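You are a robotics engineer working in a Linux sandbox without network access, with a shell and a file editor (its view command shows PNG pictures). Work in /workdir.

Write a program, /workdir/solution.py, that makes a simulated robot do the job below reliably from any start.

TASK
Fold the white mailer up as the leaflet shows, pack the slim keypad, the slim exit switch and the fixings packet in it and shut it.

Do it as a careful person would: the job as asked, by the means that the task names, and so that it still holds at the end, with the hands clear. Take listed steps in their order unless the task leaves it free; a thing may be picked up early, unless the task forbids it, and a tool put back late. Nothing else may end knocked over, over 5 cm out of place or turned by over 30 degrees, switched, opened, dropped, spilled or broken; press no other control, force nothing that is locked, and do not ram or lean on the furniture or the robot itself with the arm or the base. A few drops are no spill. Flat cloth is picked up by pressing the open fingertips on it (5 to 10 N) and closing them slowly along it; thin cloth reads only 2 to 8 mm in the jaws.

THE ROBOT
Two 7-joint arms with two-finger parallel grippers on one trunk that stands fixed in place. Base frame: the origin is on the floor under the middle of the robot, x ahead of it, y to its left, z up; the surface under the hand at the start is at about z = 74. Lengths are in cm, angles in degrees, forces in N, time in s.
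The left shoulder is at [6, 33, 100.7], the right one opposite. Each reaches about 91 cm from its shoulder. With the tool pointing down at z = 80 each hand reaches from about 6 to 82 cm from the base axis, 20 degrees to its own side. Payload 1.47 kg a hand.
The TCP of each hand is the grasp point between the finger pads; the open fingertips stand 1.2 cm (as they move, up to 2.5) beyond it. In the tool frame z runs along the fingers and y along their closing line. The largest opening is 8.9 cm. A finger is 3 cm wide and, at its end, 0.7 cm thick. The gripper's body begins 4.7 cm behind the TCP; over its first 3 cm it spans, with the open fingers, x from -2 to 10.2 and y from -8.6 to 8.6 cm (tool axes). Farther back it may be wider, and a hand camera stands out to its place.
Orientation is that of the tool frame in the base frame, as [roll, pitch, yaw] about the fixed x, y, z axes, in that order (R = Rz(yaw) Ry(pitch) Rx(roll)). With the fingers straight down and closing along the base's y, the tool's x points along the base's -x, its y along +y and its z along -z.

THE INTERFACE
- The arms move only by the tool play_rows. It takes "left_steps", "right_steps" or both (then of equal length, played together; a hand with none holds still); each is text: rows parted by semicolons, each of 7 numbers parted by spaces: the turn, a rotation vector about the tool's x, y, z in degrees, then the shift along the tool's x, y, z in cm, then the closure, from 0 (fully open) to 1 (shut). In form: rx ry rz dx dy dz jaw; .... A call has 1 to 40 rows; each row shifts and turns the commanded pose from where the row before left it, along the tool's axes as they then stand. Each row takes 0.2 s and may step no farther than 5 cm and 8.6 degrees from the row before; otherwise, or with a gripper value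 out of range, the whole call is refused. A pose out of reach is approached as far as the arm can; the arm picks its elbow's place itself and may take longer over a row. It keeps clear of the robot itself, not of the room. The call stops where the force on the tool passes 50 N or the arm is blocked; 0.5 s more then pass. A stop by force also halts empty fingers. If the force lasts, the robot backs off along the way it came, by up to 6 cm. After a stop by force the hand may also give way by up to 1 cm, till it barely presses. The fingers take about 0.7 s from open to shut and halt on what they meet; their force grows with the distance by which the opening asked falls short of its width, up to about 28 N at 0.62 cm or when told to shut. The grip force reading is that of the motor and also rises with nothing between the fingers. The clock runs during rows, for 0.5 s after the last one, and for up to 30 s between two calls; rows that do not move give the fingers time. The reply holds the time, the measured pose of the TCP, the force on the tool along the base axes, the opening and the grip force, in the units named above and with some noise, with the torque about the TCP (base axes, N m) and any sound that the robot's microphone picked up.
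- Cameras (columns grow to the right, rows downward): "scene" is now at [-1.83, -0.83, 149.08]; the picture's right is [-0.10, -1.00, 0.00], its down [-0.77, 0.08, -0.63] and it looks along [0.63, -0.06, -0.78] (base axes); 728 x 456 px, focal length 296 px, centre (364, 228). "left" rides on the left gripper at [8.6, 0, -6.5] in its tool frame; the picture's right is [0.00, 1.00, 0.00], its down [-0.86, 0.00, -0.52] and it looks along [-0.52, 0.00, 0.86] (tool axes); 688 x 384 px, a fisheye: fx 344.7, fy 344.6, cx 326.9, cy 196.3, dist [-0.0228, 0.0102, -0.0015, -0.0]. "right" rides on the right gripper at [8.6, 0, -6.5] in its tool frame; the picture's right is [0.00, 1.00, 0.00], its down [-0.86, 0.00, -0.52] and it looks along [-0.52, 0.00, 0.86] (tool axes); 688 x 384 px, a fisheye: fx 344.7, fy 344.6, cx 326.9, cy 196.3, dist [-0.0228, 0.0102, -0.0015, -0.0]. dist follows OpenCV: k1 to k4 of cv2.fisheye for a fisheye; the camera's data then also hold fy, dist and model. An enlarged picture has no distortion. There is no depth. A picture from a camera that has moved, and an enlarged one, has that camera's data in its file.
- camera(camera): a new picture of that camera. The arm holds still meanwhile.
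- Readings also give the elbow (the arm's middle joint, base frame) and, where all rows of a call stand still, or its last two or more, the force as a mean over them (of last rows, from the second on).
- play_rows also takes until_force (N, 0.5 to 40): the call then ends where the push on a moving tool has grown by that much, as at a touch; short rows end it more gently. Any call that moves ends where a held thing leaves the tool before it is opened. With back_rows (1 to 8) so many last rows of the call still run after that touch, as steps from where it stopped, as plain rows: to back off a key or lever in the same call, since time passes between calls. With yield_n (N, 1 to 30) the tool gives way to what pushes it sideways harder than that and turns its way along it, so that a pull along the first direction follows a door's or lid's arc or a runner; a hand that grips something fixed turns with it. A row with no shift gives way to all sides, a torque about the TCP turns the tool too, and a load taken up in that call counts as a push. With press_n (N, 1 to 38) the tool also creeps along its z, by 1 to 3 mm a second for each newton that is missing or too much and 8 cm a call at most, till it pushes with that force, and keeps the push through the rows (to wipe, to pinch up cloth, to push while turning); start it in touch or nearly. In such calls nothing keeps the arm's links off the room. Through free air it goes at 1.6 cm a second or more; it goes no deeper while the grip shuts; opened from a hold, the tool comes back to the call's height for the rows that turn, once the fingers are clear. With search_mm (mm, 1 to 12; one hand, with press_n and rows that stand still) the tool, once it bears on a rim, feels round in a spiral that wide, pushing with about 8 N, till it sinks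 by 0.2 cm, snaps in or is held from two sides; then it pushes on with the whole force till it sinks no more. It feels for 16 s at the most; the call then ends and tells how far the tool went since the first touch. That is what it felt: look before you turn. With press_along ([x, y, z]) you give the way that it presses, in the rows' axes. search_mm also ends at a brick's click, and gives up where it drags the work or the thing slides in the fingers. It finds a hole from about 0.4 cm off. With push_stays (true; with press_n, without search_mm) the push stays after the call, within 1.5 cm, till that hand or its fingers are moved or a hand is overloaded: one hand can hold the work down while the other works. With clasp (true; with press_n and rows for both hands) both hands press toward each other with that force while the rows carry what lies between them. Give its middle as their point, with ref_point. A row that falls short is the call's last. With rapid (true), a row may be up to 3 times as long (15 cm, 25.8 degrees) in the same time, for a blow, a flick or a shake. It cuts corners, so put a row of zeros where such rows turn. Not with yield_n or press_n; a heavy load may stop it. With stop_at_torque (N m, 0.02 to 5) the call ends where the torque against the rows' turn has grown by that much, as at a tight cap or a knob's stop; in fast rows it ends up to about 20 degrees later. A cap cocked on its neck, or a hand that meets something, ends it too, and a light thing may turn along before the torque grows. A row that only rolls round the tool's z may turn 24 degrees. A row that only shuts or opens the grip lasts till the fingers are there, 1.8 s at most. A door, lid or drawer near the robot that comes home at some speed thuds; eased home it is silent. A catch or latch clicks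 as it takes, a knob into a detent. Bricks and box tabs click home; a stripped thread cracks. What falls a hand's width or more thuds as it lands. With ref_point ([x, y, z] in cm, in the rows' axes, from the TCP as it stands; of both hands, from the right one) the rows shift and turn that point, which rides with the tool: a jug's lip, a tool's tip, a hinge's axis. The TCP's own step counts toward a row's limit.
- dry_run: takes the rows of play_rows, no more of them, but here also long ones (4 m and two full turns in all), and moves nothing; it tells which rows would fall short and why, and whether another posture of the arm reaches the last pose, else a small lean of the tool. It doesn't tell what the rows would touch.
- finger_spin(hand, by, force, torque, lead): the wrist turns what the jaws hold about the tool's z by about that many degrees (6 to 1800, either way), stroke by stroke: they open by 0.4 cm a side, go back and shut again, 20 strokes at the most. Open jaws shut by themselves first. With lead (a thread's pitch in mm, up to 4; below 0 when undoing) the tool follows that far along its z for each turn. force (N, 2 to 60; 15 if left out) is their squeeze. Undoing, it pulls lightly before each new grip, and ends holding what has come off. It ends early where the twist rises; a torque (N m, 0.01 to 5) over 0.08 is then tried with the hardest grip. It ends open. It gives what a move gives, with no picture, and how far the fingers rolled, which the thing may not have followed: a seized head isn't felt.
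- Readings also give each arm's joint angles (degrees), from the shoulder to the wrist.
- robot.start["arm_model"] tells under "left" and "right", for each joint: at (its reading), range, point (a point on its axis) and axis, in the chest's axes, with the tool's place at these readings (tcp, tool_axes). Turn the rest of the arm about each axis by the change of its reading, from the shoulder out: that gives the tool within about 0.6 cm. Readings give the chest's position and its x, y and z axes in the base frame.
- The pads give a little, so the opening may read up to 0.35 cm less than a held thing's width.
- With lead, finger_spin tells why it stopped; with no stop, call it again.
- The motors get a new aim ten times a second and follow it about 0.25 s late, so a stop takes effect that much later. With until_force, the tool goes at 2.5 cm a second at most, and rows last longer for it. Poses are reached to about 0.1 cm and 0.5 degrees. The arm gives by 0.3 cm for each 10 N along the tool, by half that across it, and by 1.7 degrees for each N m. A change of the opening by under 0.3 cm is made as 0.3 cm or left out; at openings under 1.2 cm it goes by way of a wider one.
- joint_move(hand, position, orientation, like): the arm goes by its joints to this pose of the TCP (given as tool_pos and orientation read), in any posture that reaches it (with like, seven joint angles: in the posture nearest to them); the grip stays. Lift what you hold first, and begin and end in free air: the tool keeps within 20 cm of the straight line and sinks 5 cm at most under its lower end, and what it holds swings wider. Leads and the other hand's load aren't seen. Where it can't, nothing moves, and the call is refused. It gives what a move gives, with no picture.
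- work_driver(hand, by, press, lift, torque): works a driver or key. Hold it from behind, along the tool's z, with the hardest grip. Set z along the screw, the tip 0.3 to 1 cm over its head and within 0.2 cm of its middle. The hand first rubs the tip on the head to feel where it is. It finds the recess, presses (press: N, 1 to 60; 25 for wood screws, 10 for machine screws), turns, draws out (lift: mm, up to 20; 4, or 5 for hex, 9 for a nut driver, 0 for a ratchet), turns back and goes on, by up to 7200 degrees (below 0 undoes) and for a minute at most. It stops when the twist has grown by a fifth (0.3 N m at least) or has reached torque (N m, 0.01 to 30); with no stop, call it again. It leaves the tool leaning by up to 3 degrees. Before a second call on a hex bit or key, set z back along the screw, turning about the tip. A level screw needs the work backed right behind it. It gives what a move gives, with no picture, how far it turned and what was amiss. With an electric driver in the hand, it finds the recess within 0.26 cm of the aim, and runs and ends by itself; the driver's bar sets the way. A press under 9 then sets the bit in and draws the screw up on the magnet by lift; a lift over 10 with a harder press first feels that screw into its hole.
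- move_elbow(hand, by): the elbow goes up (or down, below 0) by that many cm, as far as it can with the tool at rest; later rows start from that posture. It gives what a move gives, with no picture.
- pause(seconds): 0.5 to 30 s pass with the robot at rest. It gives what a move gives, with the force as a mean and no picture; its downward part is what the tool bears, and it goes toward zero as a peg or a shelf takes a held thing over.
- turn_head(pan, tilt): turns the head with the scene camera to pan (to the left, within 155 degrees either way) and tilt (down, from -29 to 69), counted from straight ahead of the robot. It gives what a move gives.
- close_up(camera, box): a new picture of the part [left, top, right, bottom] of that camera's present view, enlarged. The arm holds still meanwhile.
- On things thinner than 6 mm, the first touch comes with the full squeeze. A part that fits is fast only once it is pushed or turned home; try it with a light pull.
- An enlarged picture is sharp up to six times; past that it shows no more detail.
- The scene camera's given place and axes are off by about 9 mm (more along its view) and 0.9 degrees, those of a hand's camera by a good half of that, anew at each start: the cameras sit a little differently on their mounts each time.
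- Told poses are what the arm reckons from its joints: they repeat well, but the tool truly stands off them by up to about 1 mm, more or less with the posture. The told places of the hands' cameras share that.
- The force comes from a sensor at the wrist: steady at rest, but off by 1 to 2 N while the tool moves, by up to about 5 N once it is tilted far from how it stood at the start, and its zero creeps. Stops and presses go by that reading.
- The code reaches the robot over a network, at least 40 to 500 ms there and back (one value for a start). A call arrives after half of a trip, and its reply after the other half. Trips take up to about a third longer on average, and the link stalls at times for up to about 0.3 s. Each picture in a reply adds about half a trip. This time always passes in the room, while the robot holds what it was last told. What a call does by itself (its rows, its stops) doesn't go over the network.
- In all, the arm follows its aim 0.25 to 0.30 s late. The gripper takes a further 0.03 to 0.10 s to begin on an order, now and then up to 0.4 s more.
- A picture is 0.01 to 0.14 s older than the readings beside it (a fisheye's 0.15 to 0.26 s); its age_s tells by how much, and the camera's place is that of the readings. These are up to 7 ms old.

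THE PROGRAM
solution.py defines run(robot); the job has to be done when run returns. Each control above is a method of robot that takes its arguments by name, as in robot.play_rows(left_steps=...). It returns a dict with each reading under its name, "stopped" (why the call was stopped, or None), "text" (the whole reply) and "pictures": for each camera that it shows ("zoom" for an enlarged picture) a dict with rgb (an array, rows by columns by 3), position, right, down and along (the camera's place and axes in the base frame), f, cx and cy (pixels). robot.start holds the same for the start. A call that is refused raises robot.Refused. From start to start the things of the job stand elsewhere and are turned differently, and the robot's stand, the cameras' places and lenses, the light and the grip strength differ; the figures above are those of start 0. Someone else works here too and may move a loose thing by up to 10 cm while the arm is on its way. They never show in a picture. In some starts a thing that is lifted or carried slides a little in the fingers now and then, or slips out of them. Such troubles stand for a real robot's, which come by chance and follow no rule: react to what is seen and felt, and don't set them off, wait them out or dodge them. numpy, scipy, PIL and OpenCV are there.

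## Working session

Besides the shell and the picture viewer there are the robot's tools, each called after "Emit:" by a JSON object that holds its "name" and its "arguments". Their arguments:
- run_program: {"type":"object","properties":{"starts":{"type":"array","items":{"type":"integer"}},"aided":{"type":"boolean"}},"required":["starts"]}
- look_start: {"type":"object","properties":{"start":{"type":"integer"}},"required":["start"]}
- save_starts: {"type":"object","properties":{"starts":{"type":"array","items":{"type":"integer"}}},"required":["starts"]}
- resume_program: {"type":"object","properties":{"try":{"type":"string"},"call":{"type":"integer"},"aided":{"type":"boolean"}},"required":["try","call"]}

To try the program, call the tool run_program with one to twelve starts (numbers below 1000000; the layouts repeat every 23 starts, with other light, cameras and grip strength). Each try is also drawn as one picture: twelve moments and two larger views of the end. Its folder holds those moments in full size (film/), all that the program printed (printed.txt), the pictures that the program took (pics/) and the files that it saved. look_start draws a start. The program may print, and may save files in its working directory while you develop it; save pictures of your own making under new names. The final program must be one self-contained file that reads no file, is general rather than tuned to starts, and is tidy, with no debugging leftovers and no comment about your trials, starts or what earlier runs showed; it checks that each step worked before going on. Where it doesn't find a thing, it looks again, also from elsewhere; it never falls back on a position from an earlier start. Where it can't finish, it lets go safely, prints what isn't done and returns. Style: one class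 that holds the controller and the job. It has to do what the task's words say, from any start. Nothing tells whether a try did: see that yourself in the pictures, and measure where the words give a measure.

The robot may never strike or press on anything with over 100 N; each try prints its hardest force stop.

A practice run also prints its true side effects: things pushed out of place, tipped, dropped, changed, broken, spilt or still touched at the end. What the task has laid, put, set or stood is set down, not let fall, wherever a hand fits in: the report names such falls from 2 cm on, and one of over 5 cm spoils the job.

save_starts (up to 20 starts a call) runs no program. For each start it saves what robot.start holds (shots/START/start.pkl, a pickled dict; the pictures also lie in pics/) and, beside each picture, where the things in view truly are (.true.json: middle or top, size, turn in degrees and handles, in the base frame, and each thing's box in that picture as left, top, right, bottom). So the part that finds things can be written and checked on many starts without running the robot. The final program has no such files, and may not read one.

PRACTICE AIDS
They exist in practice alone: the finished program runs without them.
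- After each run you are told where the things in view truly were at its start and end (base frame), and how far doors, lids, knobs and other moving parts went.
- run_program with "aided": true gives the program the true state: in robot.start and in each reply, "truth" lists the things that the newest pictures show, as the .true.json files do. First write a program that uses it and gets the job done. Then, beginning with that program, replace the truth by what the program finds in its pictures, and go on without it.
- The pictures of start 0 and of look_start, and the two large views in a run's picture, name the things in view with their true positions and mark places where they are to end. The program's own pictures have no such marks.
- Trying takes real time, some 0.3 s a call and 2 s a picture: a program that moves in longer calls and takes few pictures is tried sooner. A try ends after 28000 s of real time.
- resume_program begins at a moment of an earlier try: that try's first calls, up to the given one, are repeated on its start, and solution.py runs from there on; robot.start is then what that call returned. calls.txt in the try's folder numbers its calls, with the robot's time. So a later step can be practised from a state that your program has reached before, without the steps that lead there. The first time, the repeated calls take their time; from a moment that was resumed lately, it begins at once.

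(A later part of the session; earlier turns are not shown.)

Emit:
{"name": "run_program", "arguments": {"starts": [25,26,27,29,37,42], "aided": true}}

```text
start 25: the program ran to its end; ended at 1305 s after 496 calls; force stops 0; side effects: none; picture: runs/051_start25/film.png
truly, at the start (base frame, cm): white mailer middle [69.4, 21.3, 74.1], turned 83.0 degrees; slim keypad middle [61.7, 49.1, 74.8], turned 101.0 degrees; white mailer inside top [69.0, 21.4, 74.3], turned 83.0 degrees; slim exit switch middle [79.6, -13.9, 74.8], turned 72.0 degrees; fixings packet middle [53.3, -27.4, 74.8], turned -59.0 degrees; white mailer tuck flap middle [42.6, 24.4, 74.1], turned to -0.0 degrees (shut 90.0, open 0.0); white mailer left lid wing middle [49.8, 12.0, 74.1], turned to 0.0 degrees (shut 90.0, open 0.0); white mailer lid middle [51.2, 23.4, 74.1], turned to -0.0 degrees (shut 90.0, open 0.0); white mailer left back ear middle [58.9, 9.7, 74.1], turned to 0.0 degrees (shut 90.0, open 0.0); white mailer left inner wall middle [67.1, 1.3, 74.1], turned to 0.0 degrees (shut 90.0, open 0.0); white mailer right lid wing middle [52.4, 34.8, 74.1], turned to 0.0 degrees (shut 90.0, open 0.0); white mailer left wall top middle [67.4, 4.6, 74.1], turned to 0.0 degrees (shut 90.0, open 0.0); white mailer back wall middle [60.2, 22.4, 74.1], turned to -0.0 degrees (shut 90.0, open 0.0); white mailer left outer wall middle [67.8, 8.0, 74.1], turned to 0.0 degrees (shut 90.0, open 0.0); white mailer right back ear middle [61.8, 35.0, 74.1], turned to 0.0 degrees (shut 90.0, open 0.0)
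truly, at the end (base frame, cm): white mailer middle [44.4, -7.5, 74.1], turned -90.0 degrees; slim keypad middle [61.7, 49.1, 74.8], turned 101.0 degrees; white mailer inside top [44.8, -7.5, 74.3], turned -90.0 degrees; slim exit switch middle [69.4, -40.5, 74.8], turned 90.0 degrees; fixings packet middle [54.3, -40.4, 74.8], turned 90.0 degrees; white mailer right lid wing middle [50.7, -19.0, 86.4], turned to 0.1 degrees (shut 90.0, open 0.0); white mailer right wall top middle [44.4, -17.5, 80.2], turned to 93.1 degrees (shut 90.0, open 0.0); white mailer right outer wall middle [44.4, -17.9, 77.2], turned to 89.6 degrees (shut 90.0, open 0.0); white mailer right inner wall middle [44.4, -17.2, 77.2], turned to 86.3 degrees (shut 90.0, open 0.0)
truly, parts that move: white mailer tuck flap turns from 90 (shut) to 0 (open) degrees: -0 at the start, -54.9 to 138.6 on the way, 4 at the end; white mailer left lid wing turns from 90 (shut) to 0 (open) degrees: 0 at the start, 0 to 0.1 on the way, 0.1 at the end; white mailer lid turns from 90 (shut) to 0 (open) degrees: -0 at the start, -0 to 9.7 on the way, 0.8 at the end; white mailer left back ear turns from 90 (shut) to 0 (open) degrees: 0 at the start, -4.6 to 140 on the way, 89.5 at the end; white mailer left inner wall turns from 90 (shut) to 0 (open) degrees: 0 at the start, 0 to 101.9 on the way, 86.5 at the end; white mailer right lid wing turns from 90 (shut) to 0 (open) degrees: 0 at the start, 0 to 0.1 on the way, 0.1 at the end; white mailer left wall top turns from 90 (shut) to 0 (open) degrees: 0 at the start, -0.3 to 98.7 on the way, 92.8 at the end; white mailer back wall turns from 90 (shut) to 0 (open) degrees: -0 at the start, -0 to 128.1 on the way, 89.1 at the end
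Setback in laying out the blank: a pose is out of reach.
Setback in raising the back wall: the tuck flap is not in the fingers.
Setback in packing the keypad: the keypad is not where it was seen.
Setback in packing the keypad: the keypad is not where it was seen.
Setback in packing the keypad: the keypad is not where it was seen.
Setback in packing the keypad: the keypad is not where it was seen.
Setback in packing the keypad: the keypad is not where it was seen.
Not done: packing the keypad, packing the exit switch, packing the fixings packet, folding the left wing, folding the right wing, folding the tuck flap, shutting the lid, clearing the hands.

start 26: the program ran to its end; ended at 1111 s after 414 calls; force stops 0; side effects: none; picture: runs/051_start26/film.png
truly, at the start (base frame, cm): white mailer middle [50.3, 5.3, 74.1], turned -122.0 degrees; slim keypad middle [56.1, 40.3, 74.8], turned 53.0 degrees; white mailer inside top [50.6, 5.1, 74.3], turned -122.0 degrees; slim exit switch middle [51.1, -28.6, 74.8], turned -105.0 degrees; fixings packet middle [65.3, -25.5, 74.8], turned 5.0 degrees; white mailer right inner wall middle [39.7, -11.8, 74.1], turned to 0.0 degrees (shut 90.0, open 0.0); white mailer right wall top middle [41.4, -9.0, 74.1], turned to 0.0 degrees (shut 90.0, open 0.0); white mailer right back ear middle [51.3, -10.3, 74.1], turned to 0.0 degrees (shut 90.0, open 0.0); white mailer right outer wall middle [43.2, -6.1, 74.1], turned to 0.0 degrees (shut 90.0, open 0.0); white mailer left front ear middle [49.3, 20.9, 74.1], turned to -0.0 degrees (shut 90.0, open 0.0); white mailer front wall middle [42.5, 10.1, 74.1], turned to 0.0 degrees (shut 90.0, open 0.0); white mailer right lid wing middle [59.8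, -14.1, 74.1], turned to 0.0 degrees (shut 90.0, open 0.0); white mailer left outer wall middle [57.3, 16.7, 74.1], turned to 0.0 degrees (shut 90.0, open 0.0); white mailer right front ear middle [35.9, -0.8, 74.1], turned to -0.0 degrees (shut 90.0, open 0.0); white mailer left wall top middle [59.1, 19.6, 74.1], turned to 0.0 degrees (shut 90.0, open 0.0); white mailer left inner wall middle [60.9, 22.4, 74.1], turned to 0.0 degrees (shut 90.0, open 0.0)
truly, at the end (base frame, cm): white mailer middle [43.9, -7.4, 74.1], turned -93.0 degrees; slim keypad middle [43.5, -1.7, 75.1], turned -92.0 degrees; white mailer right wall top middle [43.4, -17.4, 80.2], turned to 91.4 degrees (shut 90.0, open 0.0); white mailer right outer wall middle [43.4, -17.7, 77.2], turned to 89.6 degrees (shut 90.0, open 0.0); white mailer right inner wall middle [43.4, -17.0, 77.2], turned to 87.9 degrees (shut 90.0, open 0.0); white mailer right lid wing middle [43.4, -16.6, 77.8], turned to 89.0 degrees (shut 90.0, open 0.0); white mailer right back ear middle [46.7, -17.5, 77.0], turned to 89.6 degrees (shut 90.0, open 0.0)
truly, parts that move: white mailer right inner wall turns from 90 (shut) to 0 (open) degrees: 0 at the start, 0 to 109.3 on the way, 87.9 at the end; white mailer right wall top turns from 90 (shut) to 0 (open) degrees: 0 at the start, 0 to 99.2 on the way, 91.4 at the end; white mailer right back ear turns from 90 (shut) to 0 (open) degrees: 0 at the start, -1.2 to 140.2 on the way, 89.6 at the end; white mailer right outer wall turns from 90 (shut) to 0 (open) degrees: 0 at the start, 0 to 90.4 on the way, 89.6 at the end; white mailer left front ear turns from 90 (shut) to 0 (open) degrees: -0 at the start, -0 to 144.9 on the way, 89.5 at the end; white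 mailer front wall turns from 90 (shut) to 0 (open) degrees: 0 at the start, 0 to 133.6 on the way, 89.1 at the end; white mailer right lid wing turns from 90 (shut) to 0 (open) degrees: 0 at the start, -1.5 to 149 on the way, 89 at the end; white mailer left outer wall turns from 90 (shut) to 0 (open) degrees: 0 at the start, -1.5 to 90.5 on the way, 89.6 at the end
Setback in clearing the hands: a pose is out of reach.
The mailer is folded, packed and shut.

start 27: the program ran to its end; ended at 959 s after 365 calls; force stops 4, the hardest at 56 N; side effects: none; picture: runs/051_start27/film.png
truly, at the start (base frame, cm): white mailer middle [52.4, -5.8, 74.1], turned -53.0 degrees; slim keypad middle [65.2, 32.7, 74.8], turned -139.0 degrees; white mailer inside top [52.7, -5.6, 74.3], turned -53.0 degrees; slim exit switch middle [53.7, -42.8, 74.8], turned 80.0 degrees; fixings packet middle [68.8, -33.7, 74.8], turned -17.0 degrees; white mailer left inner wall middle [40.3, 10.2, 74.1], turned to 0.0 degrees (shut 90.0, open 0.0); white mailer left wall top middle [42.3, 7.6, 74.1], turned to 0.0 degrees (shut 90.0, open 0.0); white mailer left back ear middle [52.0, 9.8, 74.1], turned to 0.0 degrees (shut 90.0, open 0.0); white mailer left outer wall middle [44.3, 4.9, 74.1], turned to 0.0 degrees (shut 90.0, open 0.0); white mailer left lid wing middle [60.1, 14.4, 74.1], turned to 0.0 degrees (shut 90.0, open 0.0); white mailer left front ear middle [37.5, -1.1, 74.1], turned to -0.0 degrees (shut 90.0, open 0.0); white mailer right front ear middle [52.8, -21.5, 74.1], turned to -0.0 degrees (shut 90.0, open 0.0); white mailer back wall middle [59.8, -0.3, 74.1], turned to -0.0 degrees (shut 90.0, open 0.0); white mailer front wall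 middle [45.1, -11.4, 74.1], turned to 0.0 degrees (shut 90.0, open 0.0); white mailer lid middle [67.0, 5.2, 74.1], turned to -0.0 degrees (shut 90.0, open 0.0); white mailer right outer wall middle [60.5, -16.5, 74.1], turned to 0.0 degrees (shut 90.0, open 0.0)
truly, at the end (base frame, cm): white mailer middle [47.3, -8.6, 74.2], turned -98.0 degrees; slim keypad middle [65.2, 32.7, 74.8], turned -139.0 degrees; white mailer inside top [47.7, -8.6, 74.3], turned -98.0 degrees; slim exit switch middle [53.7, -42.8, 74.8], turned 80.0 degrees; fixings packet middle [67.4, -40.3, 74.8], turned 90.0 degrees; white mailer right wall top middle [45.3, -22.7, 79.0], turned to 73.6 degrees (shut 90.0, open 0.0); white mailer right inner wall middle [45.6, -20.7, 81.6], turned to 7.0 degrees (shut 90.0, open 0.0); white mailer right lid wing middle [54.0, -21.1, 86.2], turned to 0.0 degrees (shut 90.0, open 0.0); white mailer right outer wall middle [45.6, -20.9, 76.4], turned to 47.6 degrees (shut 90.0, open 0.0); white mailer right front ear middle [42.2, -18.1, 77.3], turned to 86.0 degrees (shut 90.0, open 0.0); white mailer right back ear middle [49.9, -19.3, 77.5], turned to 84.2 degrees (shut 90.0, open 0.0)
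truly, parts that move: white mailer left inner wall turns from 90 (shut) to 0 (open) degrees: 0 at the start, 0 to 2.1 on the way, 0.2 at the end; white mailer left wall top turns from 90 (shut) to 0 (open) degrees: 0 at the start, -0.1 to 1.1 on the way, 0.2 at the end; white mailer left back ear turns from 90 (shut) to 0 (open) degrees: 0 at the start, -3.9 to 142.4 on the way, 84 at the end; white mailer left outer wall turns from 90 (shut) to 0 (open) degrees: 0 at the start, -4.2 to 0.3 on the way, -0 at the end; white mailer left lid wing turns from 90 (shut) to 0 (open) degrees: 0 at the start, 0 to 0.1 on the way, 0 at the end; white mailer left front ear turns from 90 (shut) to 0 (open) degrees: -0 at the start, -11 to 145.2 on the way, 86.2 at the end; white mailer right front ear turns from 90 (shut) to 0 (open) degrees: -0 at the start, -11 to 145.8 on the way, 86 at the end; white mailer back wall turns from 90 (shut) to 0 (open) degrees: -0 at the start, -0 to 127.9 on the way, 79.5 at the end
Setback in raising the front wall: the mailer has moved.
Setback in rolling the right side in: a side of the box is in the way.
Setback in rolling the right side in: stopped in row 11 (right hand): the force on the tool passed its limit at 56 N (the readings are from after the stop); the commanded pose is now the measured one.
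Setback in rolling the right side in: stopped in row 10 (right hand): the force on the tool passed its limit at 50 N (the readings are from after the stop); the commanded pose is now the measured one.
Setback in rolling the right side in: stopped in row 11 (right hand): the force on the tool passed its limit at 52 N (the readings are from after the stop); the commanded pose is now the measured one.
Setback in rolling the right side in: stopped in row 10 (right hand): the force on the tool passed its limit at 50 N (the readings are from after the stop); the commanded pose is now the measured one.
Not done: rolling the right side in, raising the left side, rolling the left side in, packing the keypad, packing the exit switch, packing the fixings packet, folding the left wing, folding the right wing, folding the tuck flap, shutting the lid, clearing the hands.

start 29: the program ran to its end; ended at 1066 s after 394 calls; force stops 0; side effects: none; picture: runs/051_start29/film.png
truly, at the start (base frame, cm): white mailer middle [50.9, -9.3, 74.1], turned -79.0 degrees; slim keypad middle [55.9, 27.7, 74.8], turned -167.0 degrees; white mailer inside top [51.3, -9.2, 74.3], turned -79.0 degrees; slim exit switch middle [50.7, -37.0, 74.8], turned 119.0 degrees; fixings packet middle [77.4, -32.4, 74.8], turned -166.0 degrees; white mailer left inner wall middle [47.1, 10.5, 74.1], turned to 0.0 degrees (shut 90.0, open 0.0); white mailer left wall top middle [47.7, 7.2, 74.1], turned to 0.0 degrees (shut 90.0, open 0.0); white mailer left outer wall middle [48.4, 3.9, 74.1], turned to 0.0 degrees (shut 90.0, open 0.0); white mailer left front ear middle [39.6, 1.5, 74.1], turned to -0.0 degrees (shut 90.0, open 0.0); white mailer left back ear middle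 [57.4, 4.9, 74.1], turned to 0.0 degrees (shut 90.0, open 0.0); white mailer front wall middle [41.9, -11.0, 74.1], turned to 0.0 degrees (shut 90.0, open 0.0); white mailer left lid wing middle [66.8, 5.4, 74.1], turned to 0.0 degrees (shut 90.0, open 0.0); white mailer right front ear middle [44.4, -23.5, 74.1], turned to -0.0 degrees (shut 90.0, open 0.0); white mailer back wall middle [60.0, -7.5, 74.1], turned to -0.0 degrees (shut 90.0, open 0.0); white mailer right outer wall middle [53.5, -22.4, 74.1], turned to 0.0 degrees (shut 90.0, open 0.0); white mailer right wall top middle [54.1, -25.8, 74.1], turned to 0.0 degrees (shut 90.0, open 0.0)
truly, at the end (base frame, cm): white mailer middle [44.8, -8.0, 74.1], turned -89.0 degrees; slim keypad middle [44.3, -1.8, 75.1], turned 91.0 degrees; white mailer right wall top middle [44.9, -18.0, 80.2], turned to 92.8 degrees (shut 90.0, open 0.0); white mailer right outer wall middle [44.9, -18.3, 77.2], turned to 89.6 degrees (shut 90.0, open 0.0); white mailer right lid wing middle [44.8, -17.2, 77.8], turned to 89.1 degrees (shut 90.0, open 0.0); white mailer right inner wall middle [44.9, -17.6, 77.2], turned to 86.6 degrees (shut 90.0, open 0.0); white mailer right back ear middle [48.2, -18.0, 77.0], turned to 89.6 degrees (shut 90.0, open 0.0)
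truly, parts that move: white mailer left inner wall turns from 90 (shut) to 0 (open) degrees: 0 at the start, 0 to 100.7 on the way, 85.6 at the end; white mailer left wall top turns from 90 (shut) to 0 (open) degrees: 0 at the start, -0.1 to 99.3 on the way, 93.7 at the end; white mailer left outer wall turns from 90 (shut) to 0 (open) degrees: 0 at the start, -3.1 to 90.5 on the way, 89.6 at the end; white mailer left front ear turns from 90 (shut) to 0 (open) degrees: -0 at the start, -1.2 to 144 on the way, 89.5 at the end; white mailer left back ear turns from 90 (shut) to 0 (open) degrees: 0 at the start, -4.1 to 141.7 on the way, 89.6 at the end; white mailer front wall turns from 90 (shut) to 0 (open) degrees: 0 at the start, 0 to 134.8 on the way, 89.1 at the end; white mailer left lid wing turns from 90 (shut) to 0 (open) degrees: 0 at the start, 0 to 151.7 on the way, 89 at the end; white mailer right front ear turns from 90 (shut) to 0 (open) degrees: -0 at the start, -1.2 to 144.4 on the way, 89.5 at the end
Setback in clearing the hands: a pose is out of reach.
The mailer is folded, packed and shut.

start 37: the program ran to its end; ended at 176 s after 97 calls; force stops 0; side effects: none; picture: runs/051_start37/film.png
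truly, at the start (base frame, cm): white mailer middle [55.3, -2.8, 74.1], turned -114.0 degrees; slim keypad middle [55.0, 27.3, 74.8], turned -140.0 degrees; white mailer inside top [55.7, -3.0, 74.3], turned -114.0 degrees; slim exit switch middle [45.3, -37.6, 74.8], turned -140.0 degrees; fixings packet middle [87.2, -21.6, 74.8], turned 126.0 degrees; white mailer right back ear middle [58.3, -18.2, 74.1], turned to 0.0 degrees (shut 90.0, open 0.0); white mailer right inner wall middle [47.0, -21.1, 74.1], turned to 0.0 degrees (shut 90.0, open 0.0); white mailer right wall top middle [48.4, -18.1, 74.1], turned to 0.0 degrees (shut 90.0, open 0.0); white mailer left front ear middle [52.3, 12.5, 74.1], turned to -0.0 degrees (shut 90.0, open 0.0); white mailer right outer wall middle [49.8, -15.0, 74.1], turned to 0.0 degrees (shut 90.0, open 0.0); white mailer right lid wing middle [67.3, -20.9, 74.1], turned to 0.0 degrees (shut 90.0, open 0.0); white mailer front wall middle [47.0, 1.0, 74.1], turned to 0.0 degrees (shut 90.0, open 0.0); white mailer left outer wall middle [60.9, 9.4, 74.1], turned to 0.0 degrees (shut 90.0, open 0.0); white mailer left wall top middle [62.3, 12.5, 74.1], turned to 0.0 degrees (shut 90.0, open 0.0); white mailer right front ear middle [41.8, -10.7, 74.1], turned to -0.0 degrees (shut 90.0, open 0.0); white mailer left inner wall middle [63.7, 15.5, 74.1], turned to 0.0 degrees (shut 90.0, open 0.0)
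truly, at the end (base frame, cm): white mailer middle [55.3, -2.8, 74.1], turned -114.0 degrees; slim keypad middle [55.0, 27.3, 74.8], turned -140.0 degrees; white mailer inside top [55.7, -3.0, 74.3], turned -114.0 degrees; slim exit switch middle [55.1, -40.3, 74.8], turned -90.0 degrees; fixings packet middle [87.2, -21.6, 74.8], turned 126.0 degrees; white mailer right inner wall middle [47.0, -21.1, 74.1], turned to 0.0 degrees (shut 90.0, open 0.0)
truly, parts that move: white mailer right back ear turns from 90 (shut) to 0 (open) degrees: 0 at the start, 0 to 0 on the way, 0 at the end; white mailer right inner wall turns from 90 (shut) to 0 (open) degrees: 0 at the start, 0 to 0 on the way, 0 at the end; white mailer right wall top turns from 90 (shut) to 0 (open) degrees: 0 at the start, 0 to 0 on the way, 0 at the end; white mailer left front ear turns from 90 (shut) to 0 (open) degrees: -0 at the start, -0 to -0 on the way, -0 at the end; white mailer right outer wall turns from 90 (shut) to 0 (open) degrees: 0 at the start, 0 to 0 on the way, 0 at the end; white mailer right lid wing turns from 90 (shut) to 0 (open) degrees: 0 at the start, 0 to 0 on the way, 0 at the end; white mailer front wall turns from 90 (shut) to 0 (open) degrees: 0 at the start, 0 to 0 on the way, 0 at the end; white mailer left outer wall turns from 90 (shut) to 0 (open) degrees: 0 at the start, 0 to 0 on the way, 0 at the end
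Setback in laying out the blank: a thing lies out of reach.
Setback in laying out the blank: a thing lies out of reach.
Setback in laying out the blank: a thing lies out of reach.
Setback in laying out the blank: a thing lies out of reach.
Setback in laying out the blank: a thing lies out of reach.
Not done: laying out the blank, raising the back wall, raising the front wall, folding the left back ear, folding the left front ear, folding the right back ear, folding the right front ear, raising the right side, rolling the right side in, raising the left side, rolling the left side in, packing the keypad, packing the exit switch, packing the fixings packet, folding the left wing, folding the right wing, folding the tuck flap, shutting the lid, clearing the hands.

start 42: the program ran to its end; ended at 1106 s after 413 calls; force stops 4, the hardest at 55 N; side effects: none; picture: runs/051_start42/film.png
truly, at the start (base frame, cm): white mailer middle [59.2, 21.8, 74.1], turned -175.0 degrees; slim keypad middle [71.5, 46.5, 74.8], turned 103.0 degrees; white mailer inside top [59.3, 21.4, 74.3], turned -175.0 degrees; slim exit switch middle [65.2, -23.3, 74.8], turned -98.0 degrees; fixings packet middle [50.9, -35.5, 74.8], turned 1.0 degrees; white mailer right lid wing middle [49.3, 2.6, 74.1], turned to 0.0 degrees (shut 90.0, open 0.0); white mailer tuck flap middle [61.4, -5.0, 74.1], turned to -0.0 degrees (shut 90.0, open 0.0); white mailer right wall top middle [42.5, 20.5, 74.1], turned to 0.0 degrees (shut 90.0, open 0.0); white mailer right inner wall middle [39.2, 20.2, 74.1], turned to 0.0 degrees (shut 90.0, open 0.0); white mailer right outer wall middle [45.9, 20.8, 74.1], turned to 0.0 degrees (shut 90.0, open 0.0); white mailer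 lid middle [60.7, 3.7, 74.1], turned to -0.0 degrees (shut 90.0, open 0.0); white mailer right back ear middle [47.3, 11.8, 74.1], turned to 0.0 degrees (shut 90.0, open 0.0); white mailer right front ear middle [45.8, 29.8, 74.1], turned to -0.0 degrees (shut 90.0, open 0.0); white mailer back wall middle [60.0, 12.7, 74.1], turned to -0.0 degrees (shut 90.0, open 0.0); white mailer front wall middle [58.5, 31.0, 74.1], turned to 0.0 degrees (shut 90.0, open 0.0); white mailer left lid wing middle [72.1, 4.5, 74.1], turned to 0.0 degrees (shut 90.0, open 0.0)
truly, at the end (base frame, cm): white mailer middle [47.8, -7.3, 74.1], turned -103.0 degrees; slim keypad middle [71.5, 46.5, 74.8], turned 103.0 degrees; white mailer inside top [48.2, -7.4, 74.3], turned -103.0 degrees; slim exit switch middle [65.6, -37.6, 74.8], turned -89.0 degrees; fixings packet middle [56.2, -45.6, 74.8], turned 90.0 degrees; white mailer right wall top middle [44.7, -20.9, 79.2], turned to 77.7 degrees (shut 90.0, open 0.0); white mailer right lid wing middle [53.4, -20.3, 86.2], turned to 0.0 degrees (shut 90.0, open 0.0); white mailer right inner wall middle [45.2, -18.7, 81.6], turned to 5.2 degrees (shut 90.0, open 0.0); white mailer right outer wall middle [45.1, -19.3, 76.5], turned to 50.8 degrees (shut 90.0, open 0.0); white mailer right front ear middle [41.9, -16.4, 77.3], turned to 86.1 degrees (shut 90.0, open 0.0); white mailer right back ear middle [49.4, -18.2, 77.5], turned to 83.8 degrees (shut 90.0, open 0.0)
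truly, parts that move: white mailer right lid wing turns from 90 (shut) to 0 (open) degrees: 0 at the start, 0 to 0 on the way, 0 at the end; white mailer tuck flap turns from 90 (shut) to 0 (open) degrees: -0 at the start, -54.1 to 90.4 on the way, -0.5 at the end; white mailer right wall top turns from 90 (shut) to 0 (open) degrees: 0 at the start, -0.1 to 114.7 on the way, 77.7 at the end; white mailer right inner wall turns from 90 (shut) to 0 (open) degrees: 0 at the start, 0 to 112.2 on the way, 5.2 at the end; white mailer right outer wall turns from 90 (shut) to 0 (open) degrees: 0 at the start, 0 to 90.3 on the way, 50.8 at the end; white mailer lid turns from 90 (shut) to 0 (open) degrees: -0 at the start, -0 to 9.2 on the way, 0.1 at the end; white mailer right back ear turns from 90 (shut) to 0 (open) degrees: 0 at the start, -1.2 to 141.9 on the way, 83.8 at the end; white mailer right front ear turns from 90 (shut) to 0 (open) degrees: -0 at the start, -11.8 to 145.6 on the way, 86.1 at the end
Setback in laying out the blank: the thing has slipped from the fingers.
Setback in raising the front wall: the mailer has moved.
Setback in rolling the right side in: a side of the box is in the way.
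Setback in rolling the right side in: stopped in row 12 (right hand): the force on the tool passed its limit at 54 N (the readings are from after the stop); the commanded pose is now the measured one.
Setback in rolling the right side in: stopped in row 11 (right hand): the force on the tool passed its limit at 53 N (the readings are from after the stop); the commanded pose is now the measured one.
Setback in rolling the right side in: stopped in row 12 (right hand): the force on the tool passed its limit at 55 N (the readings are from after the stop); the commanded pose is now the measured one.
Setback in rolling the right side in: stopped in row 11 (right hand): the force on the tool passed its limit at 52 N (the readings are from after the stop); the commanded pose is now the measured one.
Not done: rolling the right side in, raising the left side, rolling the left side in, packing the keypad, packing the exit switch, packing the fixings packet, folding the left wing, folding the right wing, folding the tuck flap, shutting the lid, clearing the hands.
```

```bash
cd /workdir; python3 summ.py 051 | cut -c1-330
```

```text
## 051_start25 ['496', 't1304', 'aside/transfer:435'] cal  u -0.05 v -0.20 yaw 0.1 worst [0.15, -0.33, 0.6] measfail 0 strokes 7 parks 1
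   BW . 128 . 84 80 . FW 129>77 ears 140>83 147>87 140>83 144>86 OW 81>44 82>45 rollF [11.5, 11.6] clicks ['roll_side*2', 'roll_side*2'] wings  flap 
   ! 31 t76 prepare/clear_table:631 R[-61.6 7.3 3.6] F[0.1 -0.2 -0.4] w4.56 g16 M 69.4 21.3 83.0  right hand out of reach, approached as far as the arm can: row 20 (row 20: joint 1, 7 at its end (1 is at the shoulder); short by 0.6 cm and 6.0 de 
   ! RETREAT Setback('a pose is out of reach') <32 t82 put_back/transfer:435
   ! RETREAT Setback('the tuck flap is not in the fingers') <198 t501 retreat/back_off:756
   ! RETREAT Setback('the keypad is not where it was seen') <407 t1123 retreat/back_off:756
   ! RETREAT Setback('the keypad is not where it was seen') <427 t1168 retreat/back_off:756
   ! RETREAT Setback('the keypad is not where it was seen') <447 t1206 retreat/back_off:756
   ! RETREAT Setback('the keypad is not where it was seen') <467 t1245 retreat/back_off:756
   ! RETREAT Setback('the keypad is not where it was seen') <487 t1284 retreat/back_off:756
   wood ['_side:8791.00', '_side:8791.00'] inhand []
   end ['.', '.', '.', '.', '.', '.', '.'] 44.4 -7.5 -90.0 RIW=86 RWT=93 
   P pad: the keypad is not where it was seen.
Setback in packing the keypad: the keypad is not where it was seen.
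Not done: packing the keypad, packing the exit switch, packing the fixings packet, folding the left wing, folding the right wing, folding the tuck flap, shutting the lid, clearing the hands.
## 051_start26 ['414', 't1110', 'aside/transfer:435'] cal  u 0.05 v -0.02 yaw -0.4 worst [0.91, -0.18, -0.6] measfail 1 strokes 3 parks 1
   BW . 129 . 84 80 . FW 134>79 ears 142>84 145>86 140>83 144>85 OW 80>43 83>45 rollF [11.1, 15.4] clicks ['roll_side*2', 'roll_side*2'] wings 151>. 148>87 flap 139>84
   ! 400 t1076 aside/transfer:435 L[-54.1 -11.7 23.9] F[-0.2 -0.0 -0.6] w8.68 g0 R[40.1 -7.2 23.3] F[0.5 -0.8 0.6] w7.96 g0 M 43.9 -7.4 -93.0  right hand out of reach, approached as far as the arm can: row 34 (row 34: joint 3, 7 at its end (1 is 
   ! RETREAT Setback('a pose is out of reach') <401 t1078 retreat/back_off:756
   ! 405 t1085 settle_posture/transfer:435 R[37.2 -5.3 32.3] F[0.1 -0.8 0.7] w8.84 g0 M 43.9 -7.4 -93.0  right hand out of reach, approached as far as the arm can: row 3 (row 3: joint 3, 7 at its end (1 is at the shoulder); short by 3.3 cm and 7 
   wood ['_side:8791.00', '_side:8791.00', 'roll_side0.05', '_wing:9431.00', '_wing:9431.00'] inhand ['-0.', 's0.90', '-0.22', 's0.60', '0.33', 's0.25']
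   end ['.', '.', '.', '.', '.', '.', '.'] 43.9 -7.4 -93.0  
   P Setback in clearing the hands: a pose is out of reach.
The mailer is folded, packed and shut.
## 051_start27 ['365', 't959', 'aside/transfer:435'] cal  u -0.01 v -0.04 yaw -0.2 worst [0.74, -2.66, 12.0] measfail 1 strokes 2 parks 0
   BW . 128 . 83 79 . FW  140>84 ears 142>84 145>86 142>84 146>86 OW 82>44 rollF [13.5, 0] clicks [] wings  flap 
   !    JUMP white mailer [43.0, -8.2, 74.1] -> [45.2, -7.8, 74.1] yaw -96.0 tilt 0 <125 t313 raise_front:820
   ! RETREAT Setback('the mailer has moved') <130 t341 retreat/back_off:756
   ! RETREAT Setback('a side of the box is in the way') <248 t661 retreat/back_off:756
   ! 274 t730 roll_side:906 R[9.4 0.1 5.3] F[0.2 -0.3 1.2] w6.05 g1 M 46.5 -8.5 -98.6 RBE=86 RIW=13 ROW=40 RWT=103 STOP stopped in row 11 (right hand): the force on the tool passed its limit at 56 N (the readin  
   ! RETREAT Setback('stopped in row 11 (right hand): the force on the tool passed its limit at 56 N (the readings are from after the stop); the commanded pose is  <275 t732 retreat/back_off:756
   ! 301 t800 roll_side:906 R[9.8 0.1 5.4] F[0.5 -0.2 4.1] w4.97 g1 M 46.8 -8.5 -98.6 RBE=87 RIW=5 ROW=45 RWT=110 STOP stopped in row 10 (right hand): the force on the tool passed its limit at 50 N (the readin  
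   ! RETREAT Setback('stopped in row 10 (right hand): the force on the tool passed its limit at 50 N (the readings are from after the stop); the commanded pose is  <302 t802 retreat/back_off:756
   ! 328 t868 roll_side:906 R[9.7 0.1 5.4] F[-0.0 -1.3 2.9] w4.53 g0 M 47.1 -8.6 -98.2 RIW=-2 ROW=47 RWT=115 STOP stopped in row 11 (right hand): the force on the tool passed its limit at 52 N (the readin  
   ! RETREAT Setback('stopped in row 11 (right hand): the force on the tool passed its limit at 52 N (the readings are from after the stop); the commanded pose is  <329 t871 retreat/back_off:756
   ! 355 t937 roll_side:906 R[9.6 0.0 5.4] F[0.9 0.1 5.2] w4.97 g2 M 47.4 -8.6 -97.9 RBE=87 RIW=4 ROW=44 RWT=111 STOP stopped in row 10 (right hand): the force on the tool passed its limit at 50 N (the readin  
   ! RETREAT Setback('stopped in row 10 (right hand): the force on the tool passed its limit at 50 N (the readings are from after the stop); the commanded pose is  <356 t939 retreat/back_off:756
   wood ['sees0.50', '_side:8791.00'] inhand []
   end ['.', '.', '.', '.', '.', '.', '.'] 47.3 -8.6 -98.0 RBE=84 RFE=86 RIW=7 ROW=48 RWT=74 
   P ded pose is now the measured one.
Not done: rolling the right side in, raising the left side, rolling the left side in, packing the keypad, packing the exit switch, packing the fixings packet, folding the left wing, folding the right wing, folding the tuck flap, shutting the lid, clearing the hands.
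## 051_start29 ['394', 't1066', 'aside/transfer:435'] cal  u -0.03 v 0.04 yaw 0.1 worst [0.12, -0.12, 0.4] measfail 0 strokes 1 parks 1
   BW . 128 . 83 79 . FW 135>80 ears 142>84 144>85 142>84 144>86 OW 81>44 82>44 rollF [12.6, 12.9] clicks ['roll_side*2', 'roll_side*2'] wings 151>. 151>. flap 139>84
   ! 380 t1031 aside/transfer:435 L[-55.4 -8.9 23.9] F[-0.4 0.3 0.2] w8.72 g0 R[38.9 -10.7 23.5] F[-0.6 -1.0 1.4] w7.91 g0 M 44.8 -8.0 -89.0 RIW=87 RWT=93 right hand out of reach, approached as far as the arm can: row 35 (row 35: joint 3, 7 at i 
   ! RETREAT Setback('a pose is out of reach') <381 t1034 retreat/back_off:756
   ! 385 t1040 settle_posture/transfer:435 R[36.2 -8.8 32.5] F[-0.6 -1.0 1.3] w8.88 g0 M 44.8 -8.0 -89.0 RIW=87 RWT=93 right hand out of reach, approached as far as the arm can: row 3 (row 3: joint 3, 7 at its end (1 is at the shoulder); short b 
   wood ['_side:8791.00', '_side:8791.00', '_wing:9431.00', '_wing:9431.00'] inhand ['-0.21', 's0.50', '-0.3', 's0.65', '0.23', 's0.20']
   end ['.', '.', '.', '.', '.', '.', '.'] 44.8 -8.0 -89.0 RIW=87 RWT=93 
   P Setback in clearing the hands: a pose is out of reach.
The mailer is folded, packed and shut.
## 051_start37 ['97', 't176', 'aside/transfer:435'] cal - worst  measfail 0 strokes 0 parks 0
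   BW  FW  ears - - - - OW  rollF [0, 0] clicks [] wings  flap 
   ! RETREAT Setback('a thing lies out of reach') <24 t46 retreat/back_off:756
   ! RETREAT Setback('a thing lies out of reach') <40 t74 retreat/back_off:756
   ! RETREAT Setback('a thing lies out of reach') <56 t102 retreat/back_off:756
   ! RETREAT Setback('a thing lies out of reach') <72 t130 retreat/back_off:756
   ! RETREAT Setback('a thing lies out of reach') <88 t158 retreat/back_off:756
   wood [] inhand []
   end ['.', '.', '.', '.', '.', '.', '.'] 55.3 -2.8 -114.0  
   P he right front ear, raising the right side, rolling the right side in, raising the left side, rolling the left side in, packing the keypad, packing the exit switch, packing the fixings packet, folding the left wing, folding the right wing, folding the tuck flap, shutting the lid, clearing the hands.
## 051_start42 ['413', 't1106', 'aside/transfer:435'] cal  u -0.00 v -0.04 yaw 0.0 worst [1.14, -2.83, 12.9] measfail 1 strokes 4 parks 0
   BW . 128 . 83 80 . FW  140>84 ears 143>84 145>86 142>84 146>86 OW 81>44 rollF [12.7, 0] clicks [] wings  flap 
   ! RETREAT Setback('the thing has slipped from the fingers') <17 t38 retreat/back_off:756
   !    JUMP white mailer [43.4, -6.0, 74.1] -> [46.2, -5.6, 74.1] yaw -103.0 tilt 0 <173 t433 raise_front:820
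   ! RETREAT Setback('the mailer has moved') <178 t462 retreat/back_off:756
   ! RETREAT Setback('a side of the box is in the way') <296 t792 retreat/back_off:756
   ! 322 t862 roll_side:906 R[9.6 0.1 5.0] F[0.4 0.9 0.2] w6.29 g0 M 46.9 -6.2 -103.9 RBE=86 RIW=12 ROW=37 RWT=106 STOP stopped in row 12 (right hand): the force on the tool passed its limit at 54 N (the readin  
   ! RETREAT Setback('stopped in row 12 (right hand): the force on the tool passed its limit at 54 N (the readings are from after the stop); the commanded pose is  <323 t864 retreat/back_off:756
   ! 349 t936 roll_side:906 R[9.6 0.1 5.1] F[6.6 -0.1 7.4] w5.85 g8 M 47.2 -6.5 -103.5 RIW=10 ROW=42 RWT=107 STOP stopped in row 11 (right hand): the force on the tool passed its limit at 53 N (the readin  
   ! RETREAT Setback('stopped in row 11 (right hand): the force on the tool passed its limit at 53 N (the readings are from after the stop); the commanded pose is  <350 t939 retreat/back_off:756
   ! 376 t1010 roll_side:906 R[9.6 0.1 5.2] F[2.0 -1.9 6.5] w5.25 g2 M 47.4 -6.9 -103.0 RBE=87 ROW=43 RWT=115 STOP stopped in row 12 (right hand): the force on the tool passed its limit at 55 N (the readin  
   ! RETREAT Setback('stopped in row 12 (right hand): the force on the tool passed its limit at 55 N (the readings are from after the stop); the commanded pose is  <377 t1013 retreat/back_off:756
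   ! 403 t1083 roll_side:906 R[9.6 0.0 5.3] F[3.7 0.4 5.4] w5.36 g3 M 47.8 -7.0 -102.6 RIW=5 ROW=45 RWT=109 STOP stopped in row 11 (right hand): the force on the tool passed its limit at 52 N (the readin  
   ! RETREAT Setback('stopped in row 11 (right hand): the force on the tool passed its limit at 52 N (the readings are from after the stop); the commanded pose is  <404 t1085 retreat/back_off:756
   wood ['sees0.54', '_side:8791.00'] inhand []
   end ['.', '.', '.', '.', '.', '.', '.'] 47.8 -7.3 -103.0 RBE=84 RFE=86 RIW=5 ROW=51 RWT=78 
   P ded pose is now the measured one.
Not done: rolling the right side in, raising the left side, rolling the left side in, packing the keypad, packing the exit switch, packing the fixings packet, folding the left wing, folding the right wing, folding the tuck flap, shutting the lid, clearing the hands.
```

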